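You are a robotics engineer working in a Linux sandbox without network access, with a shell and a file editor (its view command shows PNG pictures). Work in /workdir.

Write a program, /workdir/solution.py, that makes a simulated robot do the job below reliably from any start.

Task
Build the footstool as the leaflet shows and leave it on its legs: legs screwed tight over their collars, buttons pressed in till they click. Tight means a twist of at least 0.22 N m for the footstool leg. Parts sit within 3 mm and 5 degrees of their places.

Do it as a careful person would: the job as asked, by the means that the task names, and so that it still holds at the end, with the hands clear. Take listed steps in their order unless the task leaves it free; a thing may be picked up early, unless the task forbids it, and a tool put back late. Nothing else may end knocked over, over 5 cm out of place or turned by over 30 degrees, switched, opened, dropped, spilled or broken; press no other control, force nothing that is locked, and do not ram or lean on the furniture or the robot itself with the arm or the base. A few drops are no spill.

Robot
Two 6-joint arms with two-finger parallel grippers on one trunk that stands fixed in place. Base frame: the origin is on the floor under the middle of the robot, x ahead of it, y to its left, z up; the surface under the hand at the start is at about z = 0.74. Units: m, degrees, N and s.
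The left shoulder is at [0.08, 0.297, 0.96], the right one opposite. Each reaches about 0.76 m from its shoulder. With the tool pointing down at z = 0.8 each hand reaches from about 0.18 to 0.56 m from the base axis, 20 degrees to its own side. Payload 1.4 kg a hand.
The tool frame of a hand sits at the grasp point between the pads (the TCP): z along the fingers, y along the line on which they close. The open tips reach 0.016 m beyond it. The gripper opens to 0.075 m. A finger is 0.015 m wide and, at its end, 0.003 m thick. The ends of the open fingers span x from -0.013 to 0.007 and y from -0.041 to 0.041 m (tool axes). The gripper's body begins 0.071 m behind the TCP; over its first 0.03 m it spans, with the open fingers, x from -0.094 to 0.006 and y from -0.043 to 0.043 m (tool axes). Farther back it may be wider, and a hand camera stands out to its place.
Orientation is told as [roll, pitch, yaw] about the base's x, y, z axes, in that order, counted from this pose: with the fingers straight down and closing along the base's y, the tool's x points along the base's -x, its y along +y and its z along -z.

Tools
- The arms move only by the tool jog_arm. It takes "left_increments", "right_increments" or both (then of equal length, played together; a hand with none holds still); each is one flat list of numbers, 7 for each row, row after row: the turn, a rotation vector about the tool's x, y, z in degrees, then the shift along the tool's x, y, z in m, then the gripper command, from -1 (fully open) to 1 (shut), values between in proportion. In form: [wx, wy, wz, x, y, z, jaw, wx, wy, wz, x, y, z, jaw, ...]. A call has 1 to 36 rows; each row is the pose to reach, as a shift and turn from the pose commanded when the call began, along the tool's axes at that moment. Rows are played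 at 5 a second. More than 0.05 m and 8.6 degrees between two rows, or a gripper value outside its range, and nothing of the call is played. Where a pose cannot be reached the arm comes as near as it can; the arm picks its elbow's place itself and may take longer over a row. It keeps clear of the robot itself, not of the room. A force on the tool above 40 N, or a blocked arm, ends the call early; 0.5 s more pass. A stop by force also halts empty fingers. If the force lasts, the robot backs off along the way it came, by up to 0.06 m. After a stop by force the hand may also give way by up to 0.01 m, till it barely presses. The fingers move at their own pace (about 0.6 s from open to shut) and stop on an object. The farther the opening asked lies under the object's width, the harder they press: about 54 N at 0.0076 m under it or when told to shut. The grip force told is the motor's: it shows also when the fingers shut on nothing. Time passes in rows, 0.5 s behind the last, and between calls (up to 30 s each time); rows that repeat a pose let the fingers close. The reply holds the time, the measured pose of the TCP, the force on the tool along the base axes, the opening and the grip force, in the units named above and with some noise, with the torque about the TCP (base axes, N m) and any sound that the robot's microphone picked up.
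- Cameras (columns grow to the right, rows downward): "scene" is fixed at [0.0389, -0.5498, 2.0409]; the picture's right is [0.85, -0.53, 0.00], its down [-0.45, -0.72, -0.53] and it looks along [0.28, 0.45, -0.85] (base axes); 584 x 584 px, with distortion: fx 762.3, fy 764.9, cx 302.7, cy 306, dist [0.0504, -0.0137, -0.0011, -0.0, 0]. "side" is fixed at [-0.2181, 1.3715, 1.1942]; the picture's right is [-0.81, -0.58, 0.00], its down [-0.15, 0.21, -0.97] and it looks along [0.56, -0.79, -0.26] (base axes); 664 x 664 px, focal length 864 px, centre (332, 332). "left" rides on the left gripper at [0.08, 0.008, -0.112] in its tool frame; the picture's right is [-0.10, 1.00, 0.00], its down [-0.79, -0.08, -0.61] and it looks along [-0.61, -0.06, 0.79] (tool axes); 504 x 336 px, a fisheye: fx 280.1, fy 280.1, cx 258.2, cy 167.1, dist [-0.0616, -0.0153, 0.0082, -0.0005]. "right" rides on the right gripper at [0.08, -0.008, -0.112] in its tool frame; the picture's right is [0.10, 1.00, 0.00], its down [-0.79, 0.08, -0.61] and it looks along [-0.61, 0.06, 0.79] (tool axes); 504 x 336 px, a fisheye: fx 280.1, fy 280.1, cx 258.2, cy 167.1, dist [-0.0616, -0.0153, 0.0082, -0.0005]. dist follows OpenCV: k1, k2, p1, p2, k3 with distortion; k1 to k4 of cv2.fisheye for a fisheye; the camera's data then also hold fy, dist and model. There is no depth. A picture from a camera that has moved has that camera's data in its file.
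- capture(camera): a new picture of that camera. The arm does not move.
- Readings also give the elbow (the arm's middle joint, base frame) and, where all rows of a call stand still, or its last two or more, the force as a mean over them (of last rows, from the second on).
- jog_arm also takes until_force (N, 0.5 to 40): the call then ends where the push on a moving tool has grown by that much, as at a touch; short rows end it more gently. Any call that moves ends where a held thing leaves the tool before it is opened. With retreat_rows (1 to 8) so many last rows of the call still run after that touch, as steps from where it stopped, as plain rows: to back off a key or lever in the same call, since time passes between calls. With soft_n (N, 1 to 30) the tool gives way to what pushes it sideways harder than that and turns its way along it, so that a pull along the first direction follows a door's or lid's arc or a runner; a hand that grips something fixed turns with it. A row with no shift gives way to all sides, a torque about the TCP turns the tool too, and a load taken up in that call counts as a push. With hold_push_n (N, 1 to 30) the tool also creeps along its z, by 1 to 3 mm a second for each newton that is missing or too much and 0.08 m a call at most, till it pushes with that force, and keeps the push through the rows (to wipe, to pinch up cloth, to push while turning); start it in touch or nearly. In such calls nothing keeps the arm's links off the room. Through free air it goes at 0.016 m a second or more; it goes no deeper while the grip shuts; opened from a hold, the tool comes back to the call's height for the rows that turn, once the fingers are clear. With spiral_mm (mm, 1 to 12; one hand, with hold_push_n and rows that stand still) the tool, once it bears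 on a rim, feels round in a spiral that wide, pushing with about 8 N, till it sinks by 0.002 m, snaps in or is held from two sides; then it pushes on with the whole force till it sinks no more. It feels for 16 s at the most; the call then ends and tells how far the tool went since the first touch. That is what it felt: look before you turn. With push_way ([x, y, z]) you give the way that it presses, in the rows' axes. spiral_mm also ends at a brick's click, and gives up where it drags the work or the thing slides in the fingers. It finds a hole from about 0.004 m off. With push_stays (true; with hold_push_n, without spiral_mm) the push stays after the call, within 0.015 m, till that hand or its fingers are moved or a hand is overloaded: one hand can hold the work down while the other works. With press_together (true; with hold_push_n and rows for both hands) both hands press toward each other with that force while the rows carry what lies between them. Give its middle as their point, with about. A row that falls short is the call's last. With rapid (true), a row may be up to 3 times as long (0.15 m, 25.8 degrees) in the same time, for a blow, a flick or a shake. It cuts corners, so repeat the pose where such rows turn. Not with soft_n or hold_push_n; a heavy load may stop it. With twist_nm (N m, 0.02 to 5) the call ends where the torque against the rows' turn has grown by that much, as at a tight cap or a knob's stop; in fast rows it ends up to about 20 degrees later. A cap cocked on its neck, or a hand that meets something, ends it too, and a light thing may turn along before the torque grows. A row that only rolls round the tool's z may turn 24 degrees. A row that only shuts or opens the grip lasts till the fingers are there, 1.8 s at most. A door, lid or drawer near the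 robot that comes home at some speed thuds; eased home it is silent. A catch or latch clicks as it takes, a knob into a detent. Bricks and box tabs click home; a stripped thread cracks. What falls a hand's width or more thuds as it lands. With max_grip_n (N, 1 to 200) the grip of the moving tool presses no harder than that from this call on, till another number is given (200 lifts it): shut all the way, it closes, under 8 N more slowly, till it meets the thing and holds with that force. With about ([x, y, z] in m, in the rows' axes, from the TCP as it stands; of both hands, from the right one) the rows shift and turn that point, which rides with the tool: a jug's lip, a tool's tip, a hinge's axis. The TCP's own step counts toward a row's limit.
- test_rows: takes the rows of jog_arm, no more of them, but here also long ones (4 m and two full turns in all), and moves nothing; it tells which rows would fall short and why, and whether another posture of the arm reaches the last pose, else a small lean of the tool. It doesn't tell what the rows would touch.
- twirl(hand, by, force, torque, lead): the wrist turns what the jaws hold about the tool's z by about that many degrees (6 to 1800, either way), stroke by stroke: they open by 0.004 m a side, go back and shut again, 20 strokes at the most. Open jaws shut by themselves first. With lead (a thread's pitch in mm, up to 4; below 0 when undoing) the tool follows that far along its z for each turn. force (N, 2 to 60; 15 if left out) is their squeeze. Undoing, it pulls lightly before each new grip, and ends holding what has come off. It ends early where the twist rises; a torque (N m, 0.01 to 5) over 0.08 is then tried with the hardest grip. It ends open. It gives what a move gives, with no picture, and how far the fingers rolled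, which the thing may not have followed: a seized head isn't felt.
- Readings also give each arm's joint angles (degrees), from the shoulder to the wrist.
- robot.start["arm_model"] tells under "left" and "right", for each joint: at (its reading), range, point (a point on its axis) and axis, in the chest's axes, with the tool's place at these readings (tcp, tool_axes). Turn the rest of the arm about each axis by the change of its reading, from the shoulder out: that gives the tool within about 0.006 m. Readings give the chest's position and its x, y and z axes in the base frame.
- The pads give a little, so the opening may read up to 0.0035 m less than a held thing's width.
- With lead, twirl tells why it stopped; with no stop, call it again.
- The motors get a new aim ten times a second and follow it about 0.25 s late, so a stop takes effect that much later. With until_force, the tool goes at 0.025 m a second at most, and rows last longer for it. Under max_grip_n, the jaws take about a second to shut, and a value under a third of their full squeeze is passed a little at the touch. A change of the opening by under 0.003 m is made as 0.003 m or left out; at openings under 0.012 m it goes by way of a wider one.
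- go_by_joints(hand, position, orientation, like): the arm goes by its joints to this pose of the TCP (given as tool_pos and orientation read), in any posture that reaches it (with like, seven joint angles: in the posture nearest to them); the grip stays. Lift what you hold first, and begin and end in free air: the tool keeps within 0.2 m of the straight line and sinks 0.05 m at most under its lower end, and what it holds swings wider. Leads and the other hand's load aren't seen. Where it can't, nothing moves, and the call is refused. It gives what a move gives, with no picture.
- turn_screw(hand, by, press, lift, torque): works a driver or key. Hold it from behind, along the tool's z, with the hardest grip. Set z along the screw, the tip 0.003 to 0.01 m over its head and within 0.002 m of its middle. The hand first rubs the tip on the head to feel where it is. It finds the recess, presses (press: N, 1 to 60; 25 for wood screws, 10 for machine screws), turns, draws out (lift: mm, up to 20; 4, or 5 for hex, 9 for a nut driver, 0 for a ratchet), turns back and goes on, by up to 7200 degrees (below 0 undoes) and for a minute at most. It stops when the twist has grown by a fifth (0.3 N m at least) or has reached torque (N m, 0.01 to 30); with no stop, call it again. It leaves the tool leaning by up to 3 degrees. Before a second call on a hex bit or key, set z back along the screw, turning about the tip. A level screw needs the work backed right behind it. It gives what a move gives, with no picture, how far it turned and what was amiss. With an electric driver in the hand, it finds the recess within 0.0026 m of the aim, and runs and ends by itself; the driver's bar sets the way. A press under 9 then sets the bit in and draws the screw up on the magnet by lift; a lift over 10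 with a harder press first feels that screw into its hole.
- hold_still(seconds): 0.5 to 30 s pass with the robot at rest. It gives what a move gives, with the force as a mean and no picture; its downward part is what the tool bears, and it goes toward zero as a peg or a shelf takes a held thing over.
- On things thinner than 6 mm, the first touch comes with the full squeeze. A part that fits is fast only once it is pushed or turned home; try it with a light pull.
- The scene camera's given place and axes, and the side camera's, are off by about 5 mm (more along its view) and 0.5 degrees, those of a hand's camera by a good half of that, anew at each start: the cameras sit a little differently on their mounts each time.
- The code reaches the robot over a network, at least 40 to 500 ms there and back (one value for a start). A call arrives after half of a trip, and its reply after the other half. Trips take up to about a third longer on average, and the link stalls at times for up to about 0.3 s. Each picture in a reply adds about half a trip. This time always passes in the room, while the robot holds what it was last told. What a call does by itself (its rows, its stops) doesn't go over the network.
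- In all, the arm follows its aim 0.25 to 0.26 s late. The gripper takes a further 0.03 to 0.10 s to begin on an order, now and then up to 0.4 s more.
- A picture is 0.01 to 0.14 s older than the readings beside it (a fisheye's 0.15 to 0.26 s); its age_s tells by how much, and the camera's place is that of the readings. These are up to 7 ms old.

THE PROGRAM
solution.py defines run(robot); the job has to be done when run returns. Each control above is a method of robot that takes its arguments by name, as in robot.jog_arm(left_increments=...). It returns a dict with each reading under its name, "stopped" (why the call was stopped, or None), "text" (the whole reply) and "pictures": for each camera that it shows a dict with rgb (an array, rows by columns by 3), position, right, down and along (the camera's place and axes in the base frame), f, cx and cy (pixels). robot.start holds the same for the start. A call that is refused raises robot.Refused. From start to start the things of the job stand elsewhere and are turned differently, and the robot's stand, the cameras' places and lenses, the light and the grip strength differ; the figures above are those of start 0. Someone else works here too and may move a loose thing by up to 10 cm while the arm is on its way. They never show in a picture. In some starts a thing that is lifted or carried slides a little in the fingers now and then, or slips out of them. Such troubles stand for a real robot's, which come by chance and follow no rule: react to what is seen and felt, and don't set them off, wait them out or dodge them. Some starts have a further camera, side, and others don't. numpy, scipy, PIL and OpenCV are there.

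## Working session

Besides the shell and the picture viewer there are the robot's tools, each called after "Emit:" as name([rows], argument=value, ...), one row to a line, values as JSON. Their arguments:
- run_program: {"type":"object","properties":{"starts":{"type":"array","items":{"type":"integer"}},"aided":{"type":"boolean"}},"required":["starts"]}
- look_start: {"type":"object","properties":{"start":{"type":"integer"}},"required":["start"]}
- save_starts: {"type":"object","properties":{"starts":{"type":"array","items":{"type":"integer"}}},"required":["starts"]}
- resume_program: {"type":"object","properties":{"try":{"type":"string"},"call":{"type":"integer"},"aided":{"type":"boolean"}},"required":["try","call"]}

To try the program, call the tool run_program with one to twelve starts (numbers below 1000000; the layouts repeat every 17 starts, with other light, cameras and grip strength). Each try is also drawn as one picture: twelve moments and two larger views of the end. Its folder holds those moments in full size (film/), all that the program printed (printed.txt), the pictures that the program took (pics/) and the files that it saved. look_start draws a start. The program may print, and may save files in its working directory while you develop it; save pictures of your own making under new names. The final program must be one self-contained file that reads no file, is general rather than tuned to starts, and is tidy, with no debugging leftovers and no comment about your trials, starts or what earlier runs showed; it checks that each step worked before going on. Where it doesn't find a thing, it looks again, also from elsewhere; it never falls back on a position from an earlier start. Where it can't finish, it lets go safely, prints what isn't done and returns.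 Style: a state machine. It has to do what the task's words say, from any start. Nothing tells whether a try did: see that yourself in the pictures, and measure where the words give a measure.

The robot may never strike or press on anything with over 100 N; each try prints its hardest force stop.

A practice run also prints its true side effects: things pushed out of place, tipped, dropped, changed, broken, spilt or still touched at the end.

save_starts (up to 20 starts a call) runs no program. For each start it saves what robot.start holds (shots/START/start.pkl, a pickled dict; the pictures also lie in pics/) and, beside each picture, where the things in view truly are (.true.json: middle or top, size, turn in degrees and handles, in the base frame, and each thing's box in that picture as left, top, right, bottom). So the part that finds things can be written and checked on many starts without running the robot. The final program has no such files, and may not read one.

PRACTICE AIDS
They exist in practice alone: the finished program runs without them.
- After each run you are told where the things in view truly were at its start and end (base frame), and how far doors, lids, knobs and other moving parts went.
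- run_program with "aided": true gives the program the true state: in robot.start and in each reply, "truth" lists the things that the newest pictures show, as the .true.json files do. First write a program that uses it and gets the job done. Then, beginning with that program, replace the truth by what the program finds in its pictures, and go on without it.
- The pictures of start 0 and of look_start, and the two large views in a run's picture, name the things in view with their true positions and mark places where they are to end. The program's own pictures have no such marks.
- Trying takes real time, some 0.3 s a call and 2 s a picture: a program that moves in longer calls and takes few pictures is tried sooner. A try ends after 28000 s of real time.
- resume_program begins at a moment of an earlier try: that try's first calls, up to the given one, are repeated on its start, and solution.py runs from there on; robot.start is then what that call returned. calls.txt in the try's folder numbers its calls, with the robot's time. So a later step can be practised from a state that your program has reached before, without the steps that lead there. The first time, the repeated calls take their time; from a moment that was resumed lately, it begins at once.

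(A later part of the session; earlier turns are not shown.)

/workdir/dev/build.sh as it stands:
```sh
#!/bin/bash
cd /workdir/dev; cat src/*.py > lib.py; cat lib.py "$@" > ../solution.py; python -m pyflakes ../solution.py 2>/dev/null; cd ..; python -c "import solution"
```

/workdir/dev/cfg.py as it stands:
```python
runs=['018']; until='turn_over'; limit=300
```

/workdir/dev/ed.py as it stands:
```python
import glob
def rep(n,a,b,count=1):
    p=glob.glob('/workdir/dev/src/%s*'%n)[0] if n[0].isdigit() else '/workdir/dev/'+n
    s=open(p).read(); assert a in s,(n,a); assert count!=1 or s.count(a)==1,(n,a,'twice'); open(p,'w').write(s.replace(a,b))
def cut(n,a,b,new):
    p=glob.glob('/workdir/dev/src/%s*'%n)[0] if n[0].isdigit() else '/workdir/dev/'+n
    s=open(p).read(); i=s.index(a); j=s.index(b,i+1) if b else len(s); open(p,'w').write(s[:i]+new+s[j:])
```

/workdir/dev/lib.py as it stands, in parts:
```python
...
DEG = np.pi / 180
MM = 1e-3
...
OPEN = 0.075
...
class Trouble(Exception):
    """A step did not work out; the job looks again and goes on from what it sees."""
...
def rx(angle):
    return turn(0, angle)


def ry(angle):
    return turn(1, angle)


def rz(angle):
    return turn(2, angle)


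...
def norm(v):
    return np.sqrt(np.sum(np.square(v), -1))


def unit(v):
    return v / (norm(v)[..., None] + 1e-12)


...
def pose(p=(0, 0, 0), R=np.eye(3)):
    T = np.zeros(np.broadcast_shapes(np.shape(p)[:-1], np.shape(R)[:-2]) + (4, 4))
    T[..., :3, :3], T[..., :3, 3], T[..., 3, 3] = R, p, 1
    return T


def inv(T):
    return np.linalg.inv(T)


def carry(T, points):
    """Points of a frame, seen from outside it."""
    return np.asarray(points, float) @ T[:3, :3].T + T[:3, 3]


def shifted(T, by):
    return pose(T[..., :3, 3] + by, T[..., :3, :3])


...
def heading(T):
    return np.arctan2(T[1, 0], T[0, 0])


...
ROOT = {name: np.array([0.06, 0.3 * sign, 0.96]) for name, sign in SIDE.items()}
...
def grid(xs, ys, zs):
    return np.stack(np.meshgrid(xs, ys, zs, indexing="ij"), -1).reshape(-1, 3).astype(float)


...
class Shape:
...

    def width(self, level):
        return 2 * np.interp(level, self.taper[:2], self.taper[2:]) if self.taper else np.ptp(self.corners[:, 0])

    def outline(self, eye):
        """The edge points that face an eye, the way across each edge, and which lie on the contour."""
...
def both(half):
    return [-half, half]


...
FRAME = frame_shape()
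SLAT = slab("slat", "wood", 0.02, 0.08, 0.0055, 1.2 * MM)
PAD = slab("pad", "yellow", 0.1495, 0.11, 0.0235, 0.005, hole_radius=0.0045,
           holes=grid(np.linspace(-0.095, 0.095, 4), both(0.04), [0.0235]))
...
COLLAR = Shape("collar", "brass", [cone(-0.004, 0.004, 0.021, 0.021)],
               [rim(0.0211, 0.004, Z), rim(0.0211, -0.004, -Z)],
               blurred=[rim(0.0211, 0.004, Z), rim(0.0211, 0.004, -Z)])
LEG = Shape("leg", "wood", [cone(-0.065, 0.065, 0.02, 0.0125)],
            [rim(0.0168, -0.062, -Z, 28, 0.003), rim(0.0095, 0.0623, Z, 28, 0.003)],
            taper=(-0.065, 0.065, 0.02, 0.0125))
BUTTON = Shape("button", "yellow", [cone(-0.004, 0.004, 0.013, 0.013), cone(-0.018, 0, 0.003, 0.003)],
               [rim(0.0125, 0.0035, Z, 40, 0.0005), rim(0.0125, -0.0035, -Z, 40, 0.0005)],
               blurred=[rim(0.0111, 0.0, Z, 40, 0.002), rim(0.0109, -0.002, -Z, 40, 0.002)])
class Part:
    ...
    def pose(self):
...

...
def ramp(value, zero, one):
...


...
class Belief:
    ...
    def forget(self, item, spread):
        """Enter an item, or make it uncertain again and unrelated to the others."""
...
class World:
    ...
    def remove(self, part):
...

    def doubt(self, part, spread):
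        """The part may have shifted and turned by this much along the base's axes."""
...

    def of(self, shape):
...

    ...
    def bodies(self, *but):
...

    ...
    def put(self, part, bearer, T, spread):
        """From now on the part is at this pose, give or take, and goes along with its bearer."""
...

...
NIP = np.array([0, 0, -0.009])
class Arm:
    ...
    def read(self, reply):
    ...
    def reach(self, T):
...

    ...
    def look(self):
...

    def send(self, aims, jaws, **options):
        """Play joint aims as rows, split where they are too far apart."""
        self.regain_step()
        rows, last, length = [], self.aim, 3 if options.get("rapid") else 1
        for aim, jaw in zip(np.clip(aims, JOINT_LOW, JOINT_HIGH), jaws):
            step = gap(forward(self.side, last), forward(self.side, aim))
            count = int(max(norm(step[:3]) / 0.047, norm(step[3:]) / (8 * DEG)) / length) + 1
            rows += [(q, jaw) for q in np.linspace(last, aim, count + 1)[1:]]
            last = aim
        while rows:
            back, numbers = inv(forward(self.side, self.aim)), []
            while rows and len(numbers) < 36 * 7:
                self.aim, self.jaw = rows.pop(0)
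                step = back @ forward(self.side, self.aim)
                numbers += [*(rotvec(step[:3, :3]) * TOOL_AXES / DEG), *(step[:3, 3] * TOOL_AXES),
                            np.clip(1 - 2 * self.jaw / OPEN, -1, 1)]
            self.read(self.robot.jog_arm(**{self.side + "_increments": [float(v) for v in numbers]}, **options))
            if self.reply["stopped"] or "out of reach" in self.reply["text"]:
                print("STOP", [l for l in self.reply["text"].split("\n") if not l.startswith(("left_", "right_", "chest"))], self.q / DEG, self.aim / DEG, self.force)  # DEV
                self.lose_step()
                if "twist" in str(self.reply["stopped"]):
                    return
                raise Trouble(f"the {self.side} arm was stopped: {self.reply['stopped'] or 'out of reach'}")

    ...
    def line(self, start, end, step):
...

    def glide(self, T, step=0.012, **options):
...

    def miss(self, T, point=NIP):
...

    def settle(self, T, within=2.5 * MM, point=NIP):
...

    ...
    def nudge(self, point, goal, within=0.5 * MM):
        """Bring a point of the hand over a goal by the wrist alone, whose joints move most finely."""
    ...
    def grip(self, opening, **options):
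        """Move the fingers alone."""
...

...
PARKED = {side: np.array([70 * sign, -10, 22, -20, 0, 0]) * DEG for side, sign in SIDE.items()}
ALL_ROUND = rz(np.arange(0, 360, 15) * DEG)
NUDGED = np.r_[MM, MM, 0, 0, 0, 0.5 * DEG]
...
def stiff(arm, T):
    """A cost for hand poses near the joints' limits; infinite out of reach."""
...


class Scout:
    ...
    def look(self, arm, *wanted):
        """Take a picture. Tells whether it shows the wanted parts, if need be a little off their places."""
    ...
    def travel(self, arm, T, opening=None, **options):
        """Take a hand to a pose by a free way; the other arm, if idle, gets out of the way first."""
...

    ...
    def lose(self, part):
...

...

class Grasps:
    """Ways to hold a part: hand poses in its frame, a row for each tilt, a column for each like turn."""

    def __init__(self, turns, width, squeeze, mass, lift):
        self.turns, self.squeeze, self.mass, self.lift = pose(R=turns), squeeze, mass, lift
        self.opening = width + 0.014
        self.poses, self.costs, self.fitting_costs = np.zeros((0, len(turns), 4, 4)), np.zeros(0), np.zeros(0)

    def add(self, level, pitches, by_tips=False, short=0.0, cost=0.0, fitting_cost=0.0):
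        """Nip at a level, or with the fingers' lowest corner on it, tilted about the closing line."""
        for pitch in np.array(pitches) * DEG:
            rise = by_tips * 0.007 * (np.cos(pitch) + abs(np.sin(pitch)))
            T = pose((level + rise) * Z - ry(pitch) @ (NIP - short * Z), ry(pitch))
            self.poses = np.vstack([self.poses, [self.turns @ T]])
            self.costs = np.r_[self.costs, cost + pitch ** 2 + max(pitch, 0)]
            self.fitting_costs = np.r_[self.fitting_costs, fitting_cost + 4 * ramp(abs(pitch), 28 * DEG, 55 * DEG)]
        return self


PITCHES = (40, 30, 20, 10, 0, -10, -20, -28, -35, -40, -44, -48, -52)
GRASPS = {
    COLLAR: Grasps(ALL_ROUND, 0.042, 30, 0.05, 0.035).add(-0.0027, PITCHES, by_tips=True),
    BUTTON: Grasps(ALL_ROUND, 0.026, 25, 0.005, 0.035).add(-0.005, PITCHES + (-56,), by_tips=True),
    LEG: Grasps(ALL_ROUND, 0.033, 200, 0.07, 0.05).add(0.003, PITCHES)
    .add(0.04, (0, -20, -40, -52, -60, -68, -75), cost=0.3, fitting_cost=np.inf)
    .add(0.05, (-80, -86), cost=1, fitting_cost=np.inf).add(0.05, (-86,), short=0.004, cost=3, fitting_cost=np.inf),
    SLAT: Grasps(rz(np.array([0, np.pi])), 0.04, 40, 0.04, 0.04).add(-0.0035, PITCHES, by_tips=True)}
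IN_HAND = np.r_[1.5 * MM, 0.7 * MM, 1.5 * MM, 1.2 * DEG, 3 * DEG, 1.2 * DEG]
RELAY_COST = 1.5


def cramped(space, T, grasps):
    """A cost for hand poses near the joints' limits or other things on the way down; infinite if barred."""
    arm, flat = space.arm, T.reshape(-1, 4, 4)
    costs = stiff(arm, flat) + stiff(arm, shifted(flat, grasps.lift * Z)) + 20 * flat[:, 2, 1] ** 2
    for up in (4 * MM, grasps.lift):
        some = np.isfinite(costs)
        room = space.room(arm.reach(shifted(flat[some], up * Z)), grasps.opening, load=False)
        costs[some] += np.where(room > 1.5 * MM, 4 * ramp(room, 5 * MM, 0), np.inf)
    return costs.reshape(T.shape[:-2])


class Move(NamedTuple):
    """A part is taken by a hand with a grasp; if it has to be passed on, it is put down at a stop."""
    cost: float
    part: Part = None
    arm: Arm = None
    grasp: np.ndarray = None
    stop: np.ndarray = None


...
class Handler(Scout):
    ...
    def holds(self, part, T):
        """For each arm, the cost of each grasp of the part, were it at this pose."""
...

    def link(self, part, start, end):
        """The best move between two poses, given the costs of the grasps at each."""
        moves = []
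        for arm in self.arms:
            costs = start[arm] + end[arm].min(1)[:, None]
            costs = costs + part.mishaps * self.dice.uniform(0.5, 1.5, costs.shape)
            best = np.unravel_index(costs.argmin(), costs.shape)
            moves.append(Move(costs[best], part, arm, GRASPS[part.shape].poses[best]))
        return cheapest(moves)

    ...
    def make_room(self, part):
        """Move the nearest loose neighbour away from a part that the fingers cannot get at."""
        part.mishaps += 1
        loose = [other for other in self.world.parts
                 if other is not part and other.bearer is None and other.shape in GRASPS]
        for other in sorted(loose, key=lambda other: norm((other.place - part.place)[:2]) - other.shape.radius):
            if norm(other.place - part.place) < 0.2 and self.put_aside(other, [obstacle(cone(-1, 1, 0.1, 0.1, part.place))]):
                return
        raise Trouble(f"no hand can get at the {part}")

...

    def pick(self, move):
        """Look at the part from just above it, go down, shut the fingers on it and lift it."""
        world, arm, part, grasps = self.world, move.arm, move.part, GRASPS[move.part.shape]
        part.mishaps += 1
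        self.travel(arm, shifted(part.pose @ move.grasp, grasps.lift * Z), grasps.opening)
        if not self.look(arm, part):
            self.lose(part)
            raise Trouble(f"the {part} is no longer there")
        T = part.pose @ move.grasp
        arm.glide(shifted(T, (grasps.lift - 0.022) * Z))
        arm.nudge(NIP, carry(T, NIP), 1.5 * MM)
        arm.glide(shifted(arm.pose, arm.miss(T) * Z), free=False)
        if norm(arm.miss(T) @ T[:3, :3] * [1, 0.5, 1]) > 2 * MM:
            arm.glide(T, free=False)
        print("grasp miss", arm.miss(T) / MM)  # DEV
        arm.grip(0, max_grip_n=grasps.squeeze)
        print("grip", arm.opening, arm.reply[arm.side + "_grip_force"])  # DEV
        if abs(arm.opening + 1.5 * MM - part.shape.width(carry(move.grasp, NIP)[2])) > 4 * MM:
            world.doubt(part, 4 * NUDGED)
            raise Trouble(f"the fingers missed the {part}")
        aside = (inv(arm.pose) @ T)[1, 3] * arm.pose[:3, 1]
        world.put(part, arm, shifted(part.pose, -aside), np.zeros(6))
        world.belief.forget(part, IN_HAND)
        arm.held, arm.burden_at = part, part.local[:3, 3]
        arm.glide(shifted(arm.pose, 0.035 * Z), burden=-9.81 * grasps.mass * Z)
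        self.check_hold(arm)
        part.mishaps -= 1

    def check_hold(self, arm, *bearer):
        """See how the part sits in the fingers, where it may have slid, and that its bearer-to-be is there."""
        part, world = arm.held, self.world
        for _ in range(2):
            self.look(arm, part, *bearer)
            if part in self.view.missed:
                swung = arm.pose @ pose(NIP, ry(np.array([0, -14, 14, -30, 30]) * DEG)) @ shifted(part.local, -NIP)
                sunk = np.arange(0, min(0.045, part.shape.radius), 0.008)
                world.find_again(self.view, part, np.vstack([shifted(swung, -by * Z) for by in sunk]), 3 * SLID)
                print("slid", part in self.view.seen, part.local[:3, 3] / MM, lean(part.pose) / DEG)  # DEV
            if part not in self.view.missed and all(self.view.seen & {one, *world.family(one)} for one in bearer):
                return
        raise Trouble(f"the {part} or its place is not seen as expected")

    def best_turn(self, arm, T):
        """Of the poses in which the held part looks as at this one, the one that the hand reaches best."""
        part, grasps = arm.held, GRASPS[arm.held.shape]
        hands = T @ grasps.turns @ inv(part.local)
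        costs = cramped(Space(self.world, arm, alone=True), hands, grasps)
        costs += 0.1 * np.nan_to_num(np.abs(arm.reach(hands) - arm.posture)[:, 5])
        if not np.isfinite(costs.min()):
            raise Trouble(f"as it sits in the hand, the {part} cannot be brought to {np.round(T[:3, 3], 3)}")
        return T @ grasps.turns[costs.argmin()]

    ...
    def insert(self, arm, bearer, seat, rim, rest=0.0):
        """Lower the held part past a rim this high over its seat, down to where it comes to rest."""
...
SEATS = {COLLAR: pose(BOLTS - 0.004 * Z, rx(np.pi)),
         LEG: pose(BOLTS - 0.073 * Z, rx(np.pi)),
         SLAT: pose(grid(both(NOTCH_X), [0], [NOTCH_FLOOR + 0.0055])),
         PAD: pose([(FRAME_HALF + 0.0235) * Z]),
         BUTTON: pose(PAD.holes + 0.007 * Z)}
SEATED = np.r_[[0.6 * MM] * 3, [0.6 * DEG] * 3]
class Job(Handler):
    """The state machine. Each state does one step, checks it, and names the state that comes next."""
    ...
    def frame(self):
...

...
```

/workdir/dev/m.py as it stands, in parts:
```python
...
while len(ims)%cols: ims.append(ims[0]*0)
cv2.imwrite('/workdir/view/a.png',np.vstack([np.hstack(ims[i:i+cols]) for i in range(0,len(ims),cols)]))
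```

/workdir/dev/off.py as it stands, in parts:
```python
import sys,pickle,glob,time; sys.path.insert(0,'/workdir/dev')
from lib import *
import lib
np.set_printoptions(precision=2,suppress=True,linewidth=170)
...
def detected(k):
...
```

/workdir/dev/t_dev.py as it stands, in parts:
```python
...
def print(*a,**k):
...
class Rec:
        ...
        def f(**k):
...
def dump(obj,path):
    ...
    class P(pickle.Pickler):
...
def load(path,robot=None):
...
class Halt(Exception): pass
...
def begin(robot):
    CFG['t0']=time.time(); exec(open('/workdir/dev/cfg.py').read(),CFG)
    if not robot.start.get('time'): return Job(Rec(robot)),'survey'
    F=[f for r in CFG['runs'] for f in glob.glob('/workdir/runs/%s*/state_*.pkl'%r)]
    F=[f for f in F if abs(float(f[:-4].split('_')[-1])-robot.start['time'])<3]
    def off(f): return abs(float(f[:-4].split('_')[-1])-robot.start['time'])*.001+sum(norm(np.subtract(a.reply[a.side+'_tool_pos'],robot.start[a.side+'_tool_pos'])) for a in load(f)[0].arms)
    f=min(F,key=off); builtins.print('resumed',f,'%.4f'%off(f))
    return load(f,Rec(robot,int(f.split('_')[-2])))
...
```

```bash
cd /workdir/dev; head -12 ../runs/014_start9/printed.txt | cut -c1-150; python - <<'EOF'
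from ed import *
rep('40','if "twist" in str(self.reply["stopped"]):','if "torque grew" in str(self.reply["stopped"]):')
rep('05','''    def width(self, level):
        return 2 * np.interp(level, self.taper[:2], self.taper[2:]) if self.taper else np.ptp(self.corners[:, 0])

''','')
cut('60','class Grasps','class Move','''class Grasps:
    """Ways to hold a part: hand poses in its frame, a row for each way, a column for each like turn of it."""

    def __init__(self, turns, opening, squeeze, mass, lift, centre=np.zeros(3)):
        self.turns, self.opening, self.squeeze = pose(R=turns), opening, squeeze
        self.weight, self.lift, self.centre = -9.81 * mass * Z, lift, centre
        self.poses = np.zeros((0, len(turns), 4, 4))
        self.widths = self.costs = self.fitting_costs = np.zeros(0)

    def add(self, T, width, cost=0.0, fitting_cost=0.0):
        self.poses = np.vstack([self.poses, [self.turns @ T]])
        self.widths, self.costs = np.r_[self.widths, width], np.r_[self.costs, cost]
        self.fitting_costs = np.r_[self.fitting_costs, fitting_cost]

    def nip(self, width, level, pitches, by_tips=True, at=np.eye(4), cost=0.0, fitting_cost=0.0):
        """Nip at a level, or with the fingers' lowest corner on it, tilted about the closing line."""
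        for pitch in np.array(pitches) * DEG:
            rise = by_tips * 0.007 * (np.cos(pitch) + abs(np.sin(pitch)))
            self.add(at @ pose((level + rise) * Z - ry(pitch) @ NIP, ry(pitch)), width,
                     cost + pitch ** 2 + max(pitch, 0), fitting_cost + 4 * ramp(abs(pitch), 28 * DEG, 55 * DEG))
        return self


def rail_grasps():
    """The stool is held across the middle of a long rail, from either face."""
    grasps = Grasps(END_FOR_END, 0.058, 200, 1.0, 0.045, -0.028 * Z)
    for roll, level, pitches in ((np.pi, -0.0108, (0, -8, -16, -24)), (0, -0.016, PITCHES)):
        for R in END_FOR_END:
            grasps.nip(0.04, level, pitches, at=pose(0.08 * Y, rx(roll) @ R))
    return grasps


def edge_grasps(depth, asides):
    """The pad is held by an edge, with one finger slid this deep into the gap that its dowels leave."""
    grasps = Grasps(END_FOR_END, OPEN, 200, 0.5, depth + 0.03)
    for edge_ in (pose(-0.1495 * X), pose(-0.11 * Y, rz(np.pi / 2))):
        for aside, slant, roll in grid(asides, np.arange(-45, 46, 15), both(90)):
            R = ry(-72 * DEG) @ rx(slant * DEG) @ rz(roll * DEG)
            tips = grid(both(0.007), [-0.0405 * np.sign(roll)], [-0.016]) @ R.T
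            place = [depth, aside, -0.0295] - np.r_[tips[:, :2].mean(0), tips[:, 2].min()]
            grasps.add(edge_ @ pose(place, R), 0.05, (slant / 40) ** 2 + 0.7 * (edge_[0, 3] < 0))
    return grasps


END_FOR_END = rz(np.array([0, np.pi]))
PITCHES = (40, 30, 20, 10, 0, -10, -20, -28, -35, -40, -44, -48, -52)
GRASPS = {
    COLLAR: Grasps(ALL_ROUND, 0.056, 30, 0.05, 0.035).nip(0.042, -0.0027, PITCHES),
    BUTTON: Grasps(ALL_ROUND, 0.04, 25, 0.005, 0.035).nip(0.026, -0.005, PITCHES + (-56,)),
    LEG: Grasps(ALL_ROUND, 0.047, 200, 0.07, 0.05).nip(0.032, 0.003, PITCHES, False)
    .nip(0.028, 0.04, (0, -20, -40, -52, -60, -68, -75), False, cost=0.3, fitting_cost=np.inf)
    .nip(0.027, 0.05, (-80, -86), False, cost=1, fitting_cost=np.inf)
    .nip(0.027, 0.05, (-86,), False, pose(-0.004 * X), cost=3, fitting_cost=np.inf),
    SLAT: Grasps(END_FOR_END, 0.054, 200, 0.04, 0.04).nip(0.04, -0.004, PITCHES),
    FRAME: rail_grasps(),
    PAD: edge_grasps(0.021, [0])}
IN_HAND = np.r_[1.5 * MM, 0.7 * MM, 1.5 * MM, 1.2 * DEG, 3 * DEG, 1.2 * DEG]
RELAY_COST = 1.5


def way_back(T):
    """A grasp is come at from above, or from the side if one finger lies over the other."""
    return np.where(np.abs(T[..., 2, 1:2]) > 0.7, unit(T[..., :3, 2] * [1, 1, 0]), Z)


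def cramped(space, T, grasps):
    """A cost for hand poses near the joints' limits or other things on the way there; infinite if barred."""
    arm, flat = space.arm, T.reshape(-1, 4, 4)
    stages = [shifted(flat, 4 * MM * Z + off * way_back(flat)) for off in (0, grasps.lift - 4 * MM)]
    costs = sum(stiff(arm, stage) for stage in stages)
    for stage in stages:
        some = np.isfinite(costs)
        room = space.room(arm.reach(stage[some]), grasps.opening, load=False)
        costs[some] += np.where(room > 1.5 * MM, 4 * ramp(room, 5 * MM, 0), np.inf)
    return costs.reshape(T.shape[:-2])


''')
rep('60','''    grasp: np.ndarray = None
''','''    grasp: np.ndarray = None
    width: float = None
''')
rep('60','''            moves.append(Move(costs[best], part, arm, GRASPS[part.shape].poses[best]))''','''            moves.append(Move(costs[best], part, arm, grasps.poses[best], grasps.widths[best[0]]))''')
rep('60','''        moves = []
        for arm in self.arms:
            costs = start''','''        moves, grasps = [], GRASPS[part.shape]
        for arm in self.arms:
            costs = start''')
rep('60','other.shape in GRASPS]','other.shape.radius < 0.1]')
cut('60','    def pick(','    def check_hold','''    def pick(self, move):
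        """Look at the part from close by, go to it, shut the fingers on it and lift it."""
        world, arm, part, grasps = self.world, move.arm, move.part, GRASPS[move.part.shape]
        part.mishaps += 1
        back = way_back(part.pose @ move.grasp)
        self.travel(arm, shifted(part.pose @ move.grasp, grasps.lift * back + 0.012 * (1 - back[2]) * Z), grasps.opening)
        if not self.look(arm, part):
            self.lose(part)
            raise Trouble(f"the {part} is no longer there")
        T = part.pose @ move.grasp
        self.close_in(arm, T, (grasps.lift - 0.022) * back)
        arm.grip(0, max_grip_n=grasps.squeeze)
        print("grip", arm.opening, arm.reply[arm.side + "_grip_force"])  # DEV
        if abs(arm.opening + 1.5 * MM - move.width) > 4.5 * MM:
            world.doubt(part, 4 * NUDGED)
            raise Trouble(f"the fingers missed the {part}")
        aside = (inv(arm.pose) @ T)[1, 3] * arm.pose[:3, 1]
        world.put(part, arm, shifted(part.pose, -aside), np.zeros(6))
        world.belief.forget(part, IN_HAND)
        arm.held, arm.burden_at = part, carry(part.local, grasps.centre)
        arm.glide(shifted(arm.pose, 0.035 * Z), 0.012 / max(1, norm(grasps.weight) / 3), burden=grasps.weight)
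        self.check_hold(arm)
        part.mishaps -= 1

    def close_in(self, arm, T, off):
        """Take the open fingers to a grasp, taking aim once more this far short of it."""
        arm.glide(shifted(T, off))
        if off[2]:
            arm.nudge(NIP, carry(T, NIP), 1.5 * MM)
        else:
            arm.settle(shifted(T, off), 1.2 * MM)
        arm.glide(shifted(arm.pose, arm.miss(T) @ unit(off) * unit(off)), 0.008, free=False)
        if norm(arm.miss(T) @ T[:3, :3] * [1, 0.5, 1]) > 2 * MM:
            arm.glide(T, free=False)
        print("grasp miss", arm.miss(T) / MM)  # DEV

''')
rep('60','''        costs += 0.1 * np.nan_to_num(np.abs(arm.reach(hands) - arm.posture)[:, 5])''','''        costs += 0.1 * np.nan_to_num(np.abs(arm.reach(hands) - arm.posture)[:, 5])''')
EOF
./build.sh t_dev.py
cat > jobs.py <<'EOF'
# post-survey jobs of all 17 layouts
import sys,os; sys.path.insert(0,'/workdir/dev')
os.chdir('/tmp')
exec(open('/workdir/dev/lib.py').read()); exec(open('/workdir/dev/t_dev.py').read()); print=builtins.print
def job_of(k,legs=False):
    j=load('/workdir/dev/jobs/%d.pkl'%k); w=j.world
    if legs:
        for sh in (COLLAR,LEG):
            for p,s in zip(w.of(sh),SEATS[sh]): w.put(p,j.frame,j.frame.pose@s,SEATED); p.fast=True
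    return j
def plan_view(j,extra=(),hands=(),z=330):
    im=np.full((int(.85*z),int(1.45*z),3),255,np.uint8)
    def px(P): return np.int32(np.c_[(.9-P[:,1])*z,(.88-P[:,0])*z])
    def body(sh,T,c,t=1):
        for s in sh.solids: cv2.polylines(im,[cv2.convexHull(px(carry(T,s.corners)))],True,c,t)
    cv2.polylines(im,[cv2.convexHull(px(j.world.table.corners))],True,(200,150,100))
    for sh,T in j.world.bodies()+j.world.fixtures: body(sh,T,(0,0,0) if sh not in (FRAME,LEG,COLLAR) else (170,170,170))
    for sh,T,c in extra: body(sh,T,c)
    for T,c in hands: cv2.arrowedLine(im,*map(tuple,px(carry(T,[.166*Z,0*Z]))),c,2,tipLength=.2); cv2.circle(im,tuple(px(carry(T,[[-.08,0,.112]]))[0]),3,c,-1)
    for r in ROOT.values(): cv2.circle(im,tuple(px(r[None])[0]),6,(0,0,0))
    return im
def sheet(ims,cols=4):
    ims=list(ims)
    while len(ims)%cols: ims.append(ims[0]*0)
    cv2.imwrite('/workdir/view/a.png',np.vstack([np.hstack(ims[i:i+cols]) for i in range(0,len(ims),cols)]))
EOF
mkdir -p jobs; python - <<'EOF'
exec(open('/workdir/dev/jobs.py').read())
exec(open('/workdir/dev/off.py').read().replace('from lib import *','').replace('import lib',''))
for k in range(17):
    F=sorted(glob.glob('/workdir/runs/018_start%d/state_*.pkl'%k),key=lambda f:int(f.split('_')[-2]))
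    if F: j=load(F[1])[0]
    else:
        w,views,truth=detected(k); j=Job.__new__(Job); w.arms.sort(key=lambda a:a.side!='right'); j.arms=w.arms; j.world=w; j.dice=np.random.default_rng(0); j.last_known=[]
        for a in j.arms: a.robot=None; a.q=PARKED[a.side].copy(); a.aim=a.q.copy(); a.reply=None; a.opening=OPEN
    dump(j,'/workdir/dev/jobs/%d.pkl'%k)
    j=job_of(k,True); pad=j.world.of(PAD)[0]; j.world.remove(j.frame); t=time.time(); h=j.holds(pad,pad.pose)[j.arms[1]]
    print(k,pad,'%.0f'%(heading(pad.pose)/DEG),np.isfinite(h).sum(),np.sort(h.ravel())[:4],'%.2f'%(time.time()-t))
EOF
```

```text
see 1  hand corr [ 0.81 -0.05 -0.94  0.06  0.16  0.1 ] but:0.95/31
  nudge [ -2.71   0.13 -14.07]
  nudge [ -1.76   0.91 -14.34]
  nudge [ -0.08   0.04 -13.24]
  nudge [-2.74  1.36 -2.  ]
  nudge [-1.67  1.08 -1.68]
  nudge [ 0.58 -0.22 -0.88]
grasp miss [ 0.58 -0.22 -0.88]
grip 0.025 12.7
see 2  hand corr [ 0.1  -0.27 -0.   -0.08  0.01 -0.08] but:0.93/5
see 3  hand corr [-0.3   0.55  0.37  0.2   0.02  0.19] but:0.96/3
see 4  hand corr [-0.05 -0.11  0.01  0.03  0.03 -0.03] but:0.96/2
0 pad at [0.491, 0.625, 0.772] 2 0 [inf inf inf inf] 0.00
1 pad at [0.409, 0.592, 0.772] 87 0 [inf inf inf inf] 0.00
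2 pad at [0.455, 0.718, 0.772] 108 0 [inf inf inf inf] 0.00
3 pad at [0.38, 0.449, 0.772] 59 0 [inf inf inf inf] 0.00
4 pad at [0.45, 0.503, 0.771] 70 0 [inf inf inf inf] 0.00
5 pad at [0.355, 0.472, 0.772] -1 0 [inf inf inf inf] 0.00
6 pad at [0.386, 0.373, 0.771] 101 0 [inf inf inf inf] 0.00
7 pad at [0.443, 0.601, 0.772] 68 0 [inf inf inf inf] 0.00
8 pad at [0.509, 0.448, 0.772] 0 0 [inf inf inf inf] 0.00
9 pad at [0.429, 0.586, 0.772] 29 0 [inf inf inf inf] 0.00
10 pad at [0.499, 0.547, 0.772] 175 0 [inf inf inf inf] 0.00
11 pad at [0.322, 0.599, 0.772] 69 0 [inf inf inf inf] 0.00
12 pad at [0.468, 0.542, 0.772] 36 0 [inf inf inf inf] 0.00
13 pad at [0.392, 0.49, 0.772] 101 0 [inf inf inf inf] 0.00
14 pad at [0.597, 0.501, 0.772] -2 0 [inf inf inf inf] 0.00
15 pad at [0.405, 0.502, 0.772] 81 0 [inf inf inf inf] 0.01
16 pad at [0.403, 0.652, 0.771] 90 0 [inf inf inf inf] 0.00
```

```bash
cd /workdir; ls; ls dev dev/src; wc -l dev/src/*.py; nproc; free -g
```

```text
dev
log.txt
pics
runs
shots
solution.py
start0
view
dev:
an1.py
an2.py
an3.py
an4.py
ba1.pkl
ba4.pkl
ba5.pkl
ba9.pkl
build.sh
cam.py
cfg.py
dims.py
ed.py
jobs
jobs.py
keep.pkl
kin.py
lib.py
m.py
mont.py
mosaic.py
off.py
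src
state_button.pkl
state_leg.pkl
state_s11.pkl
state_s23.pkl
state_tight.pkl
state_tw0.pkl
state_tw1.pkl
state_tw2.pkl
state_tw3.pkl
state_tw4.pkl
state_wedge.pkl
t1.py
t2.py
t3.py
t_common.py
t_dev.py
t_pad.py
t_survey.py
tdet.py
tmp.py
tmp2.py
truth.py
x_body.py
x_fine.py

dev/src:
00_head.py
05_parts.py
10_view.py
20_belief.py
25_trace.py
30_world.py
35_search.py
40_arm.py
50_plan.py
55_scout.py
60_handle.py
65_screw.py
90_job.py
   261 dev/src/00_head.py
   231 dev/src/05_parts.py
   154 dev/src/10_view.py
   199 dev/src/20_belief.py
   144 dev/src/25_trace.py
   122 dev/src/30_world.py
   178 dev/src/35_search.py
   191 dev/src/40_arm.py
   135 dev/src/50_plan.py
   146 dev/src/55_scout.py
   327 dev/src/60_handle.py
   112 dev/src/65_screw.py
   124 dev/src/90_job.py
  2324 total
2
               total        used        free      shared  buff/cache   available
Mem:               3           0           3           0           0           3
Swap:              0           0           0
```

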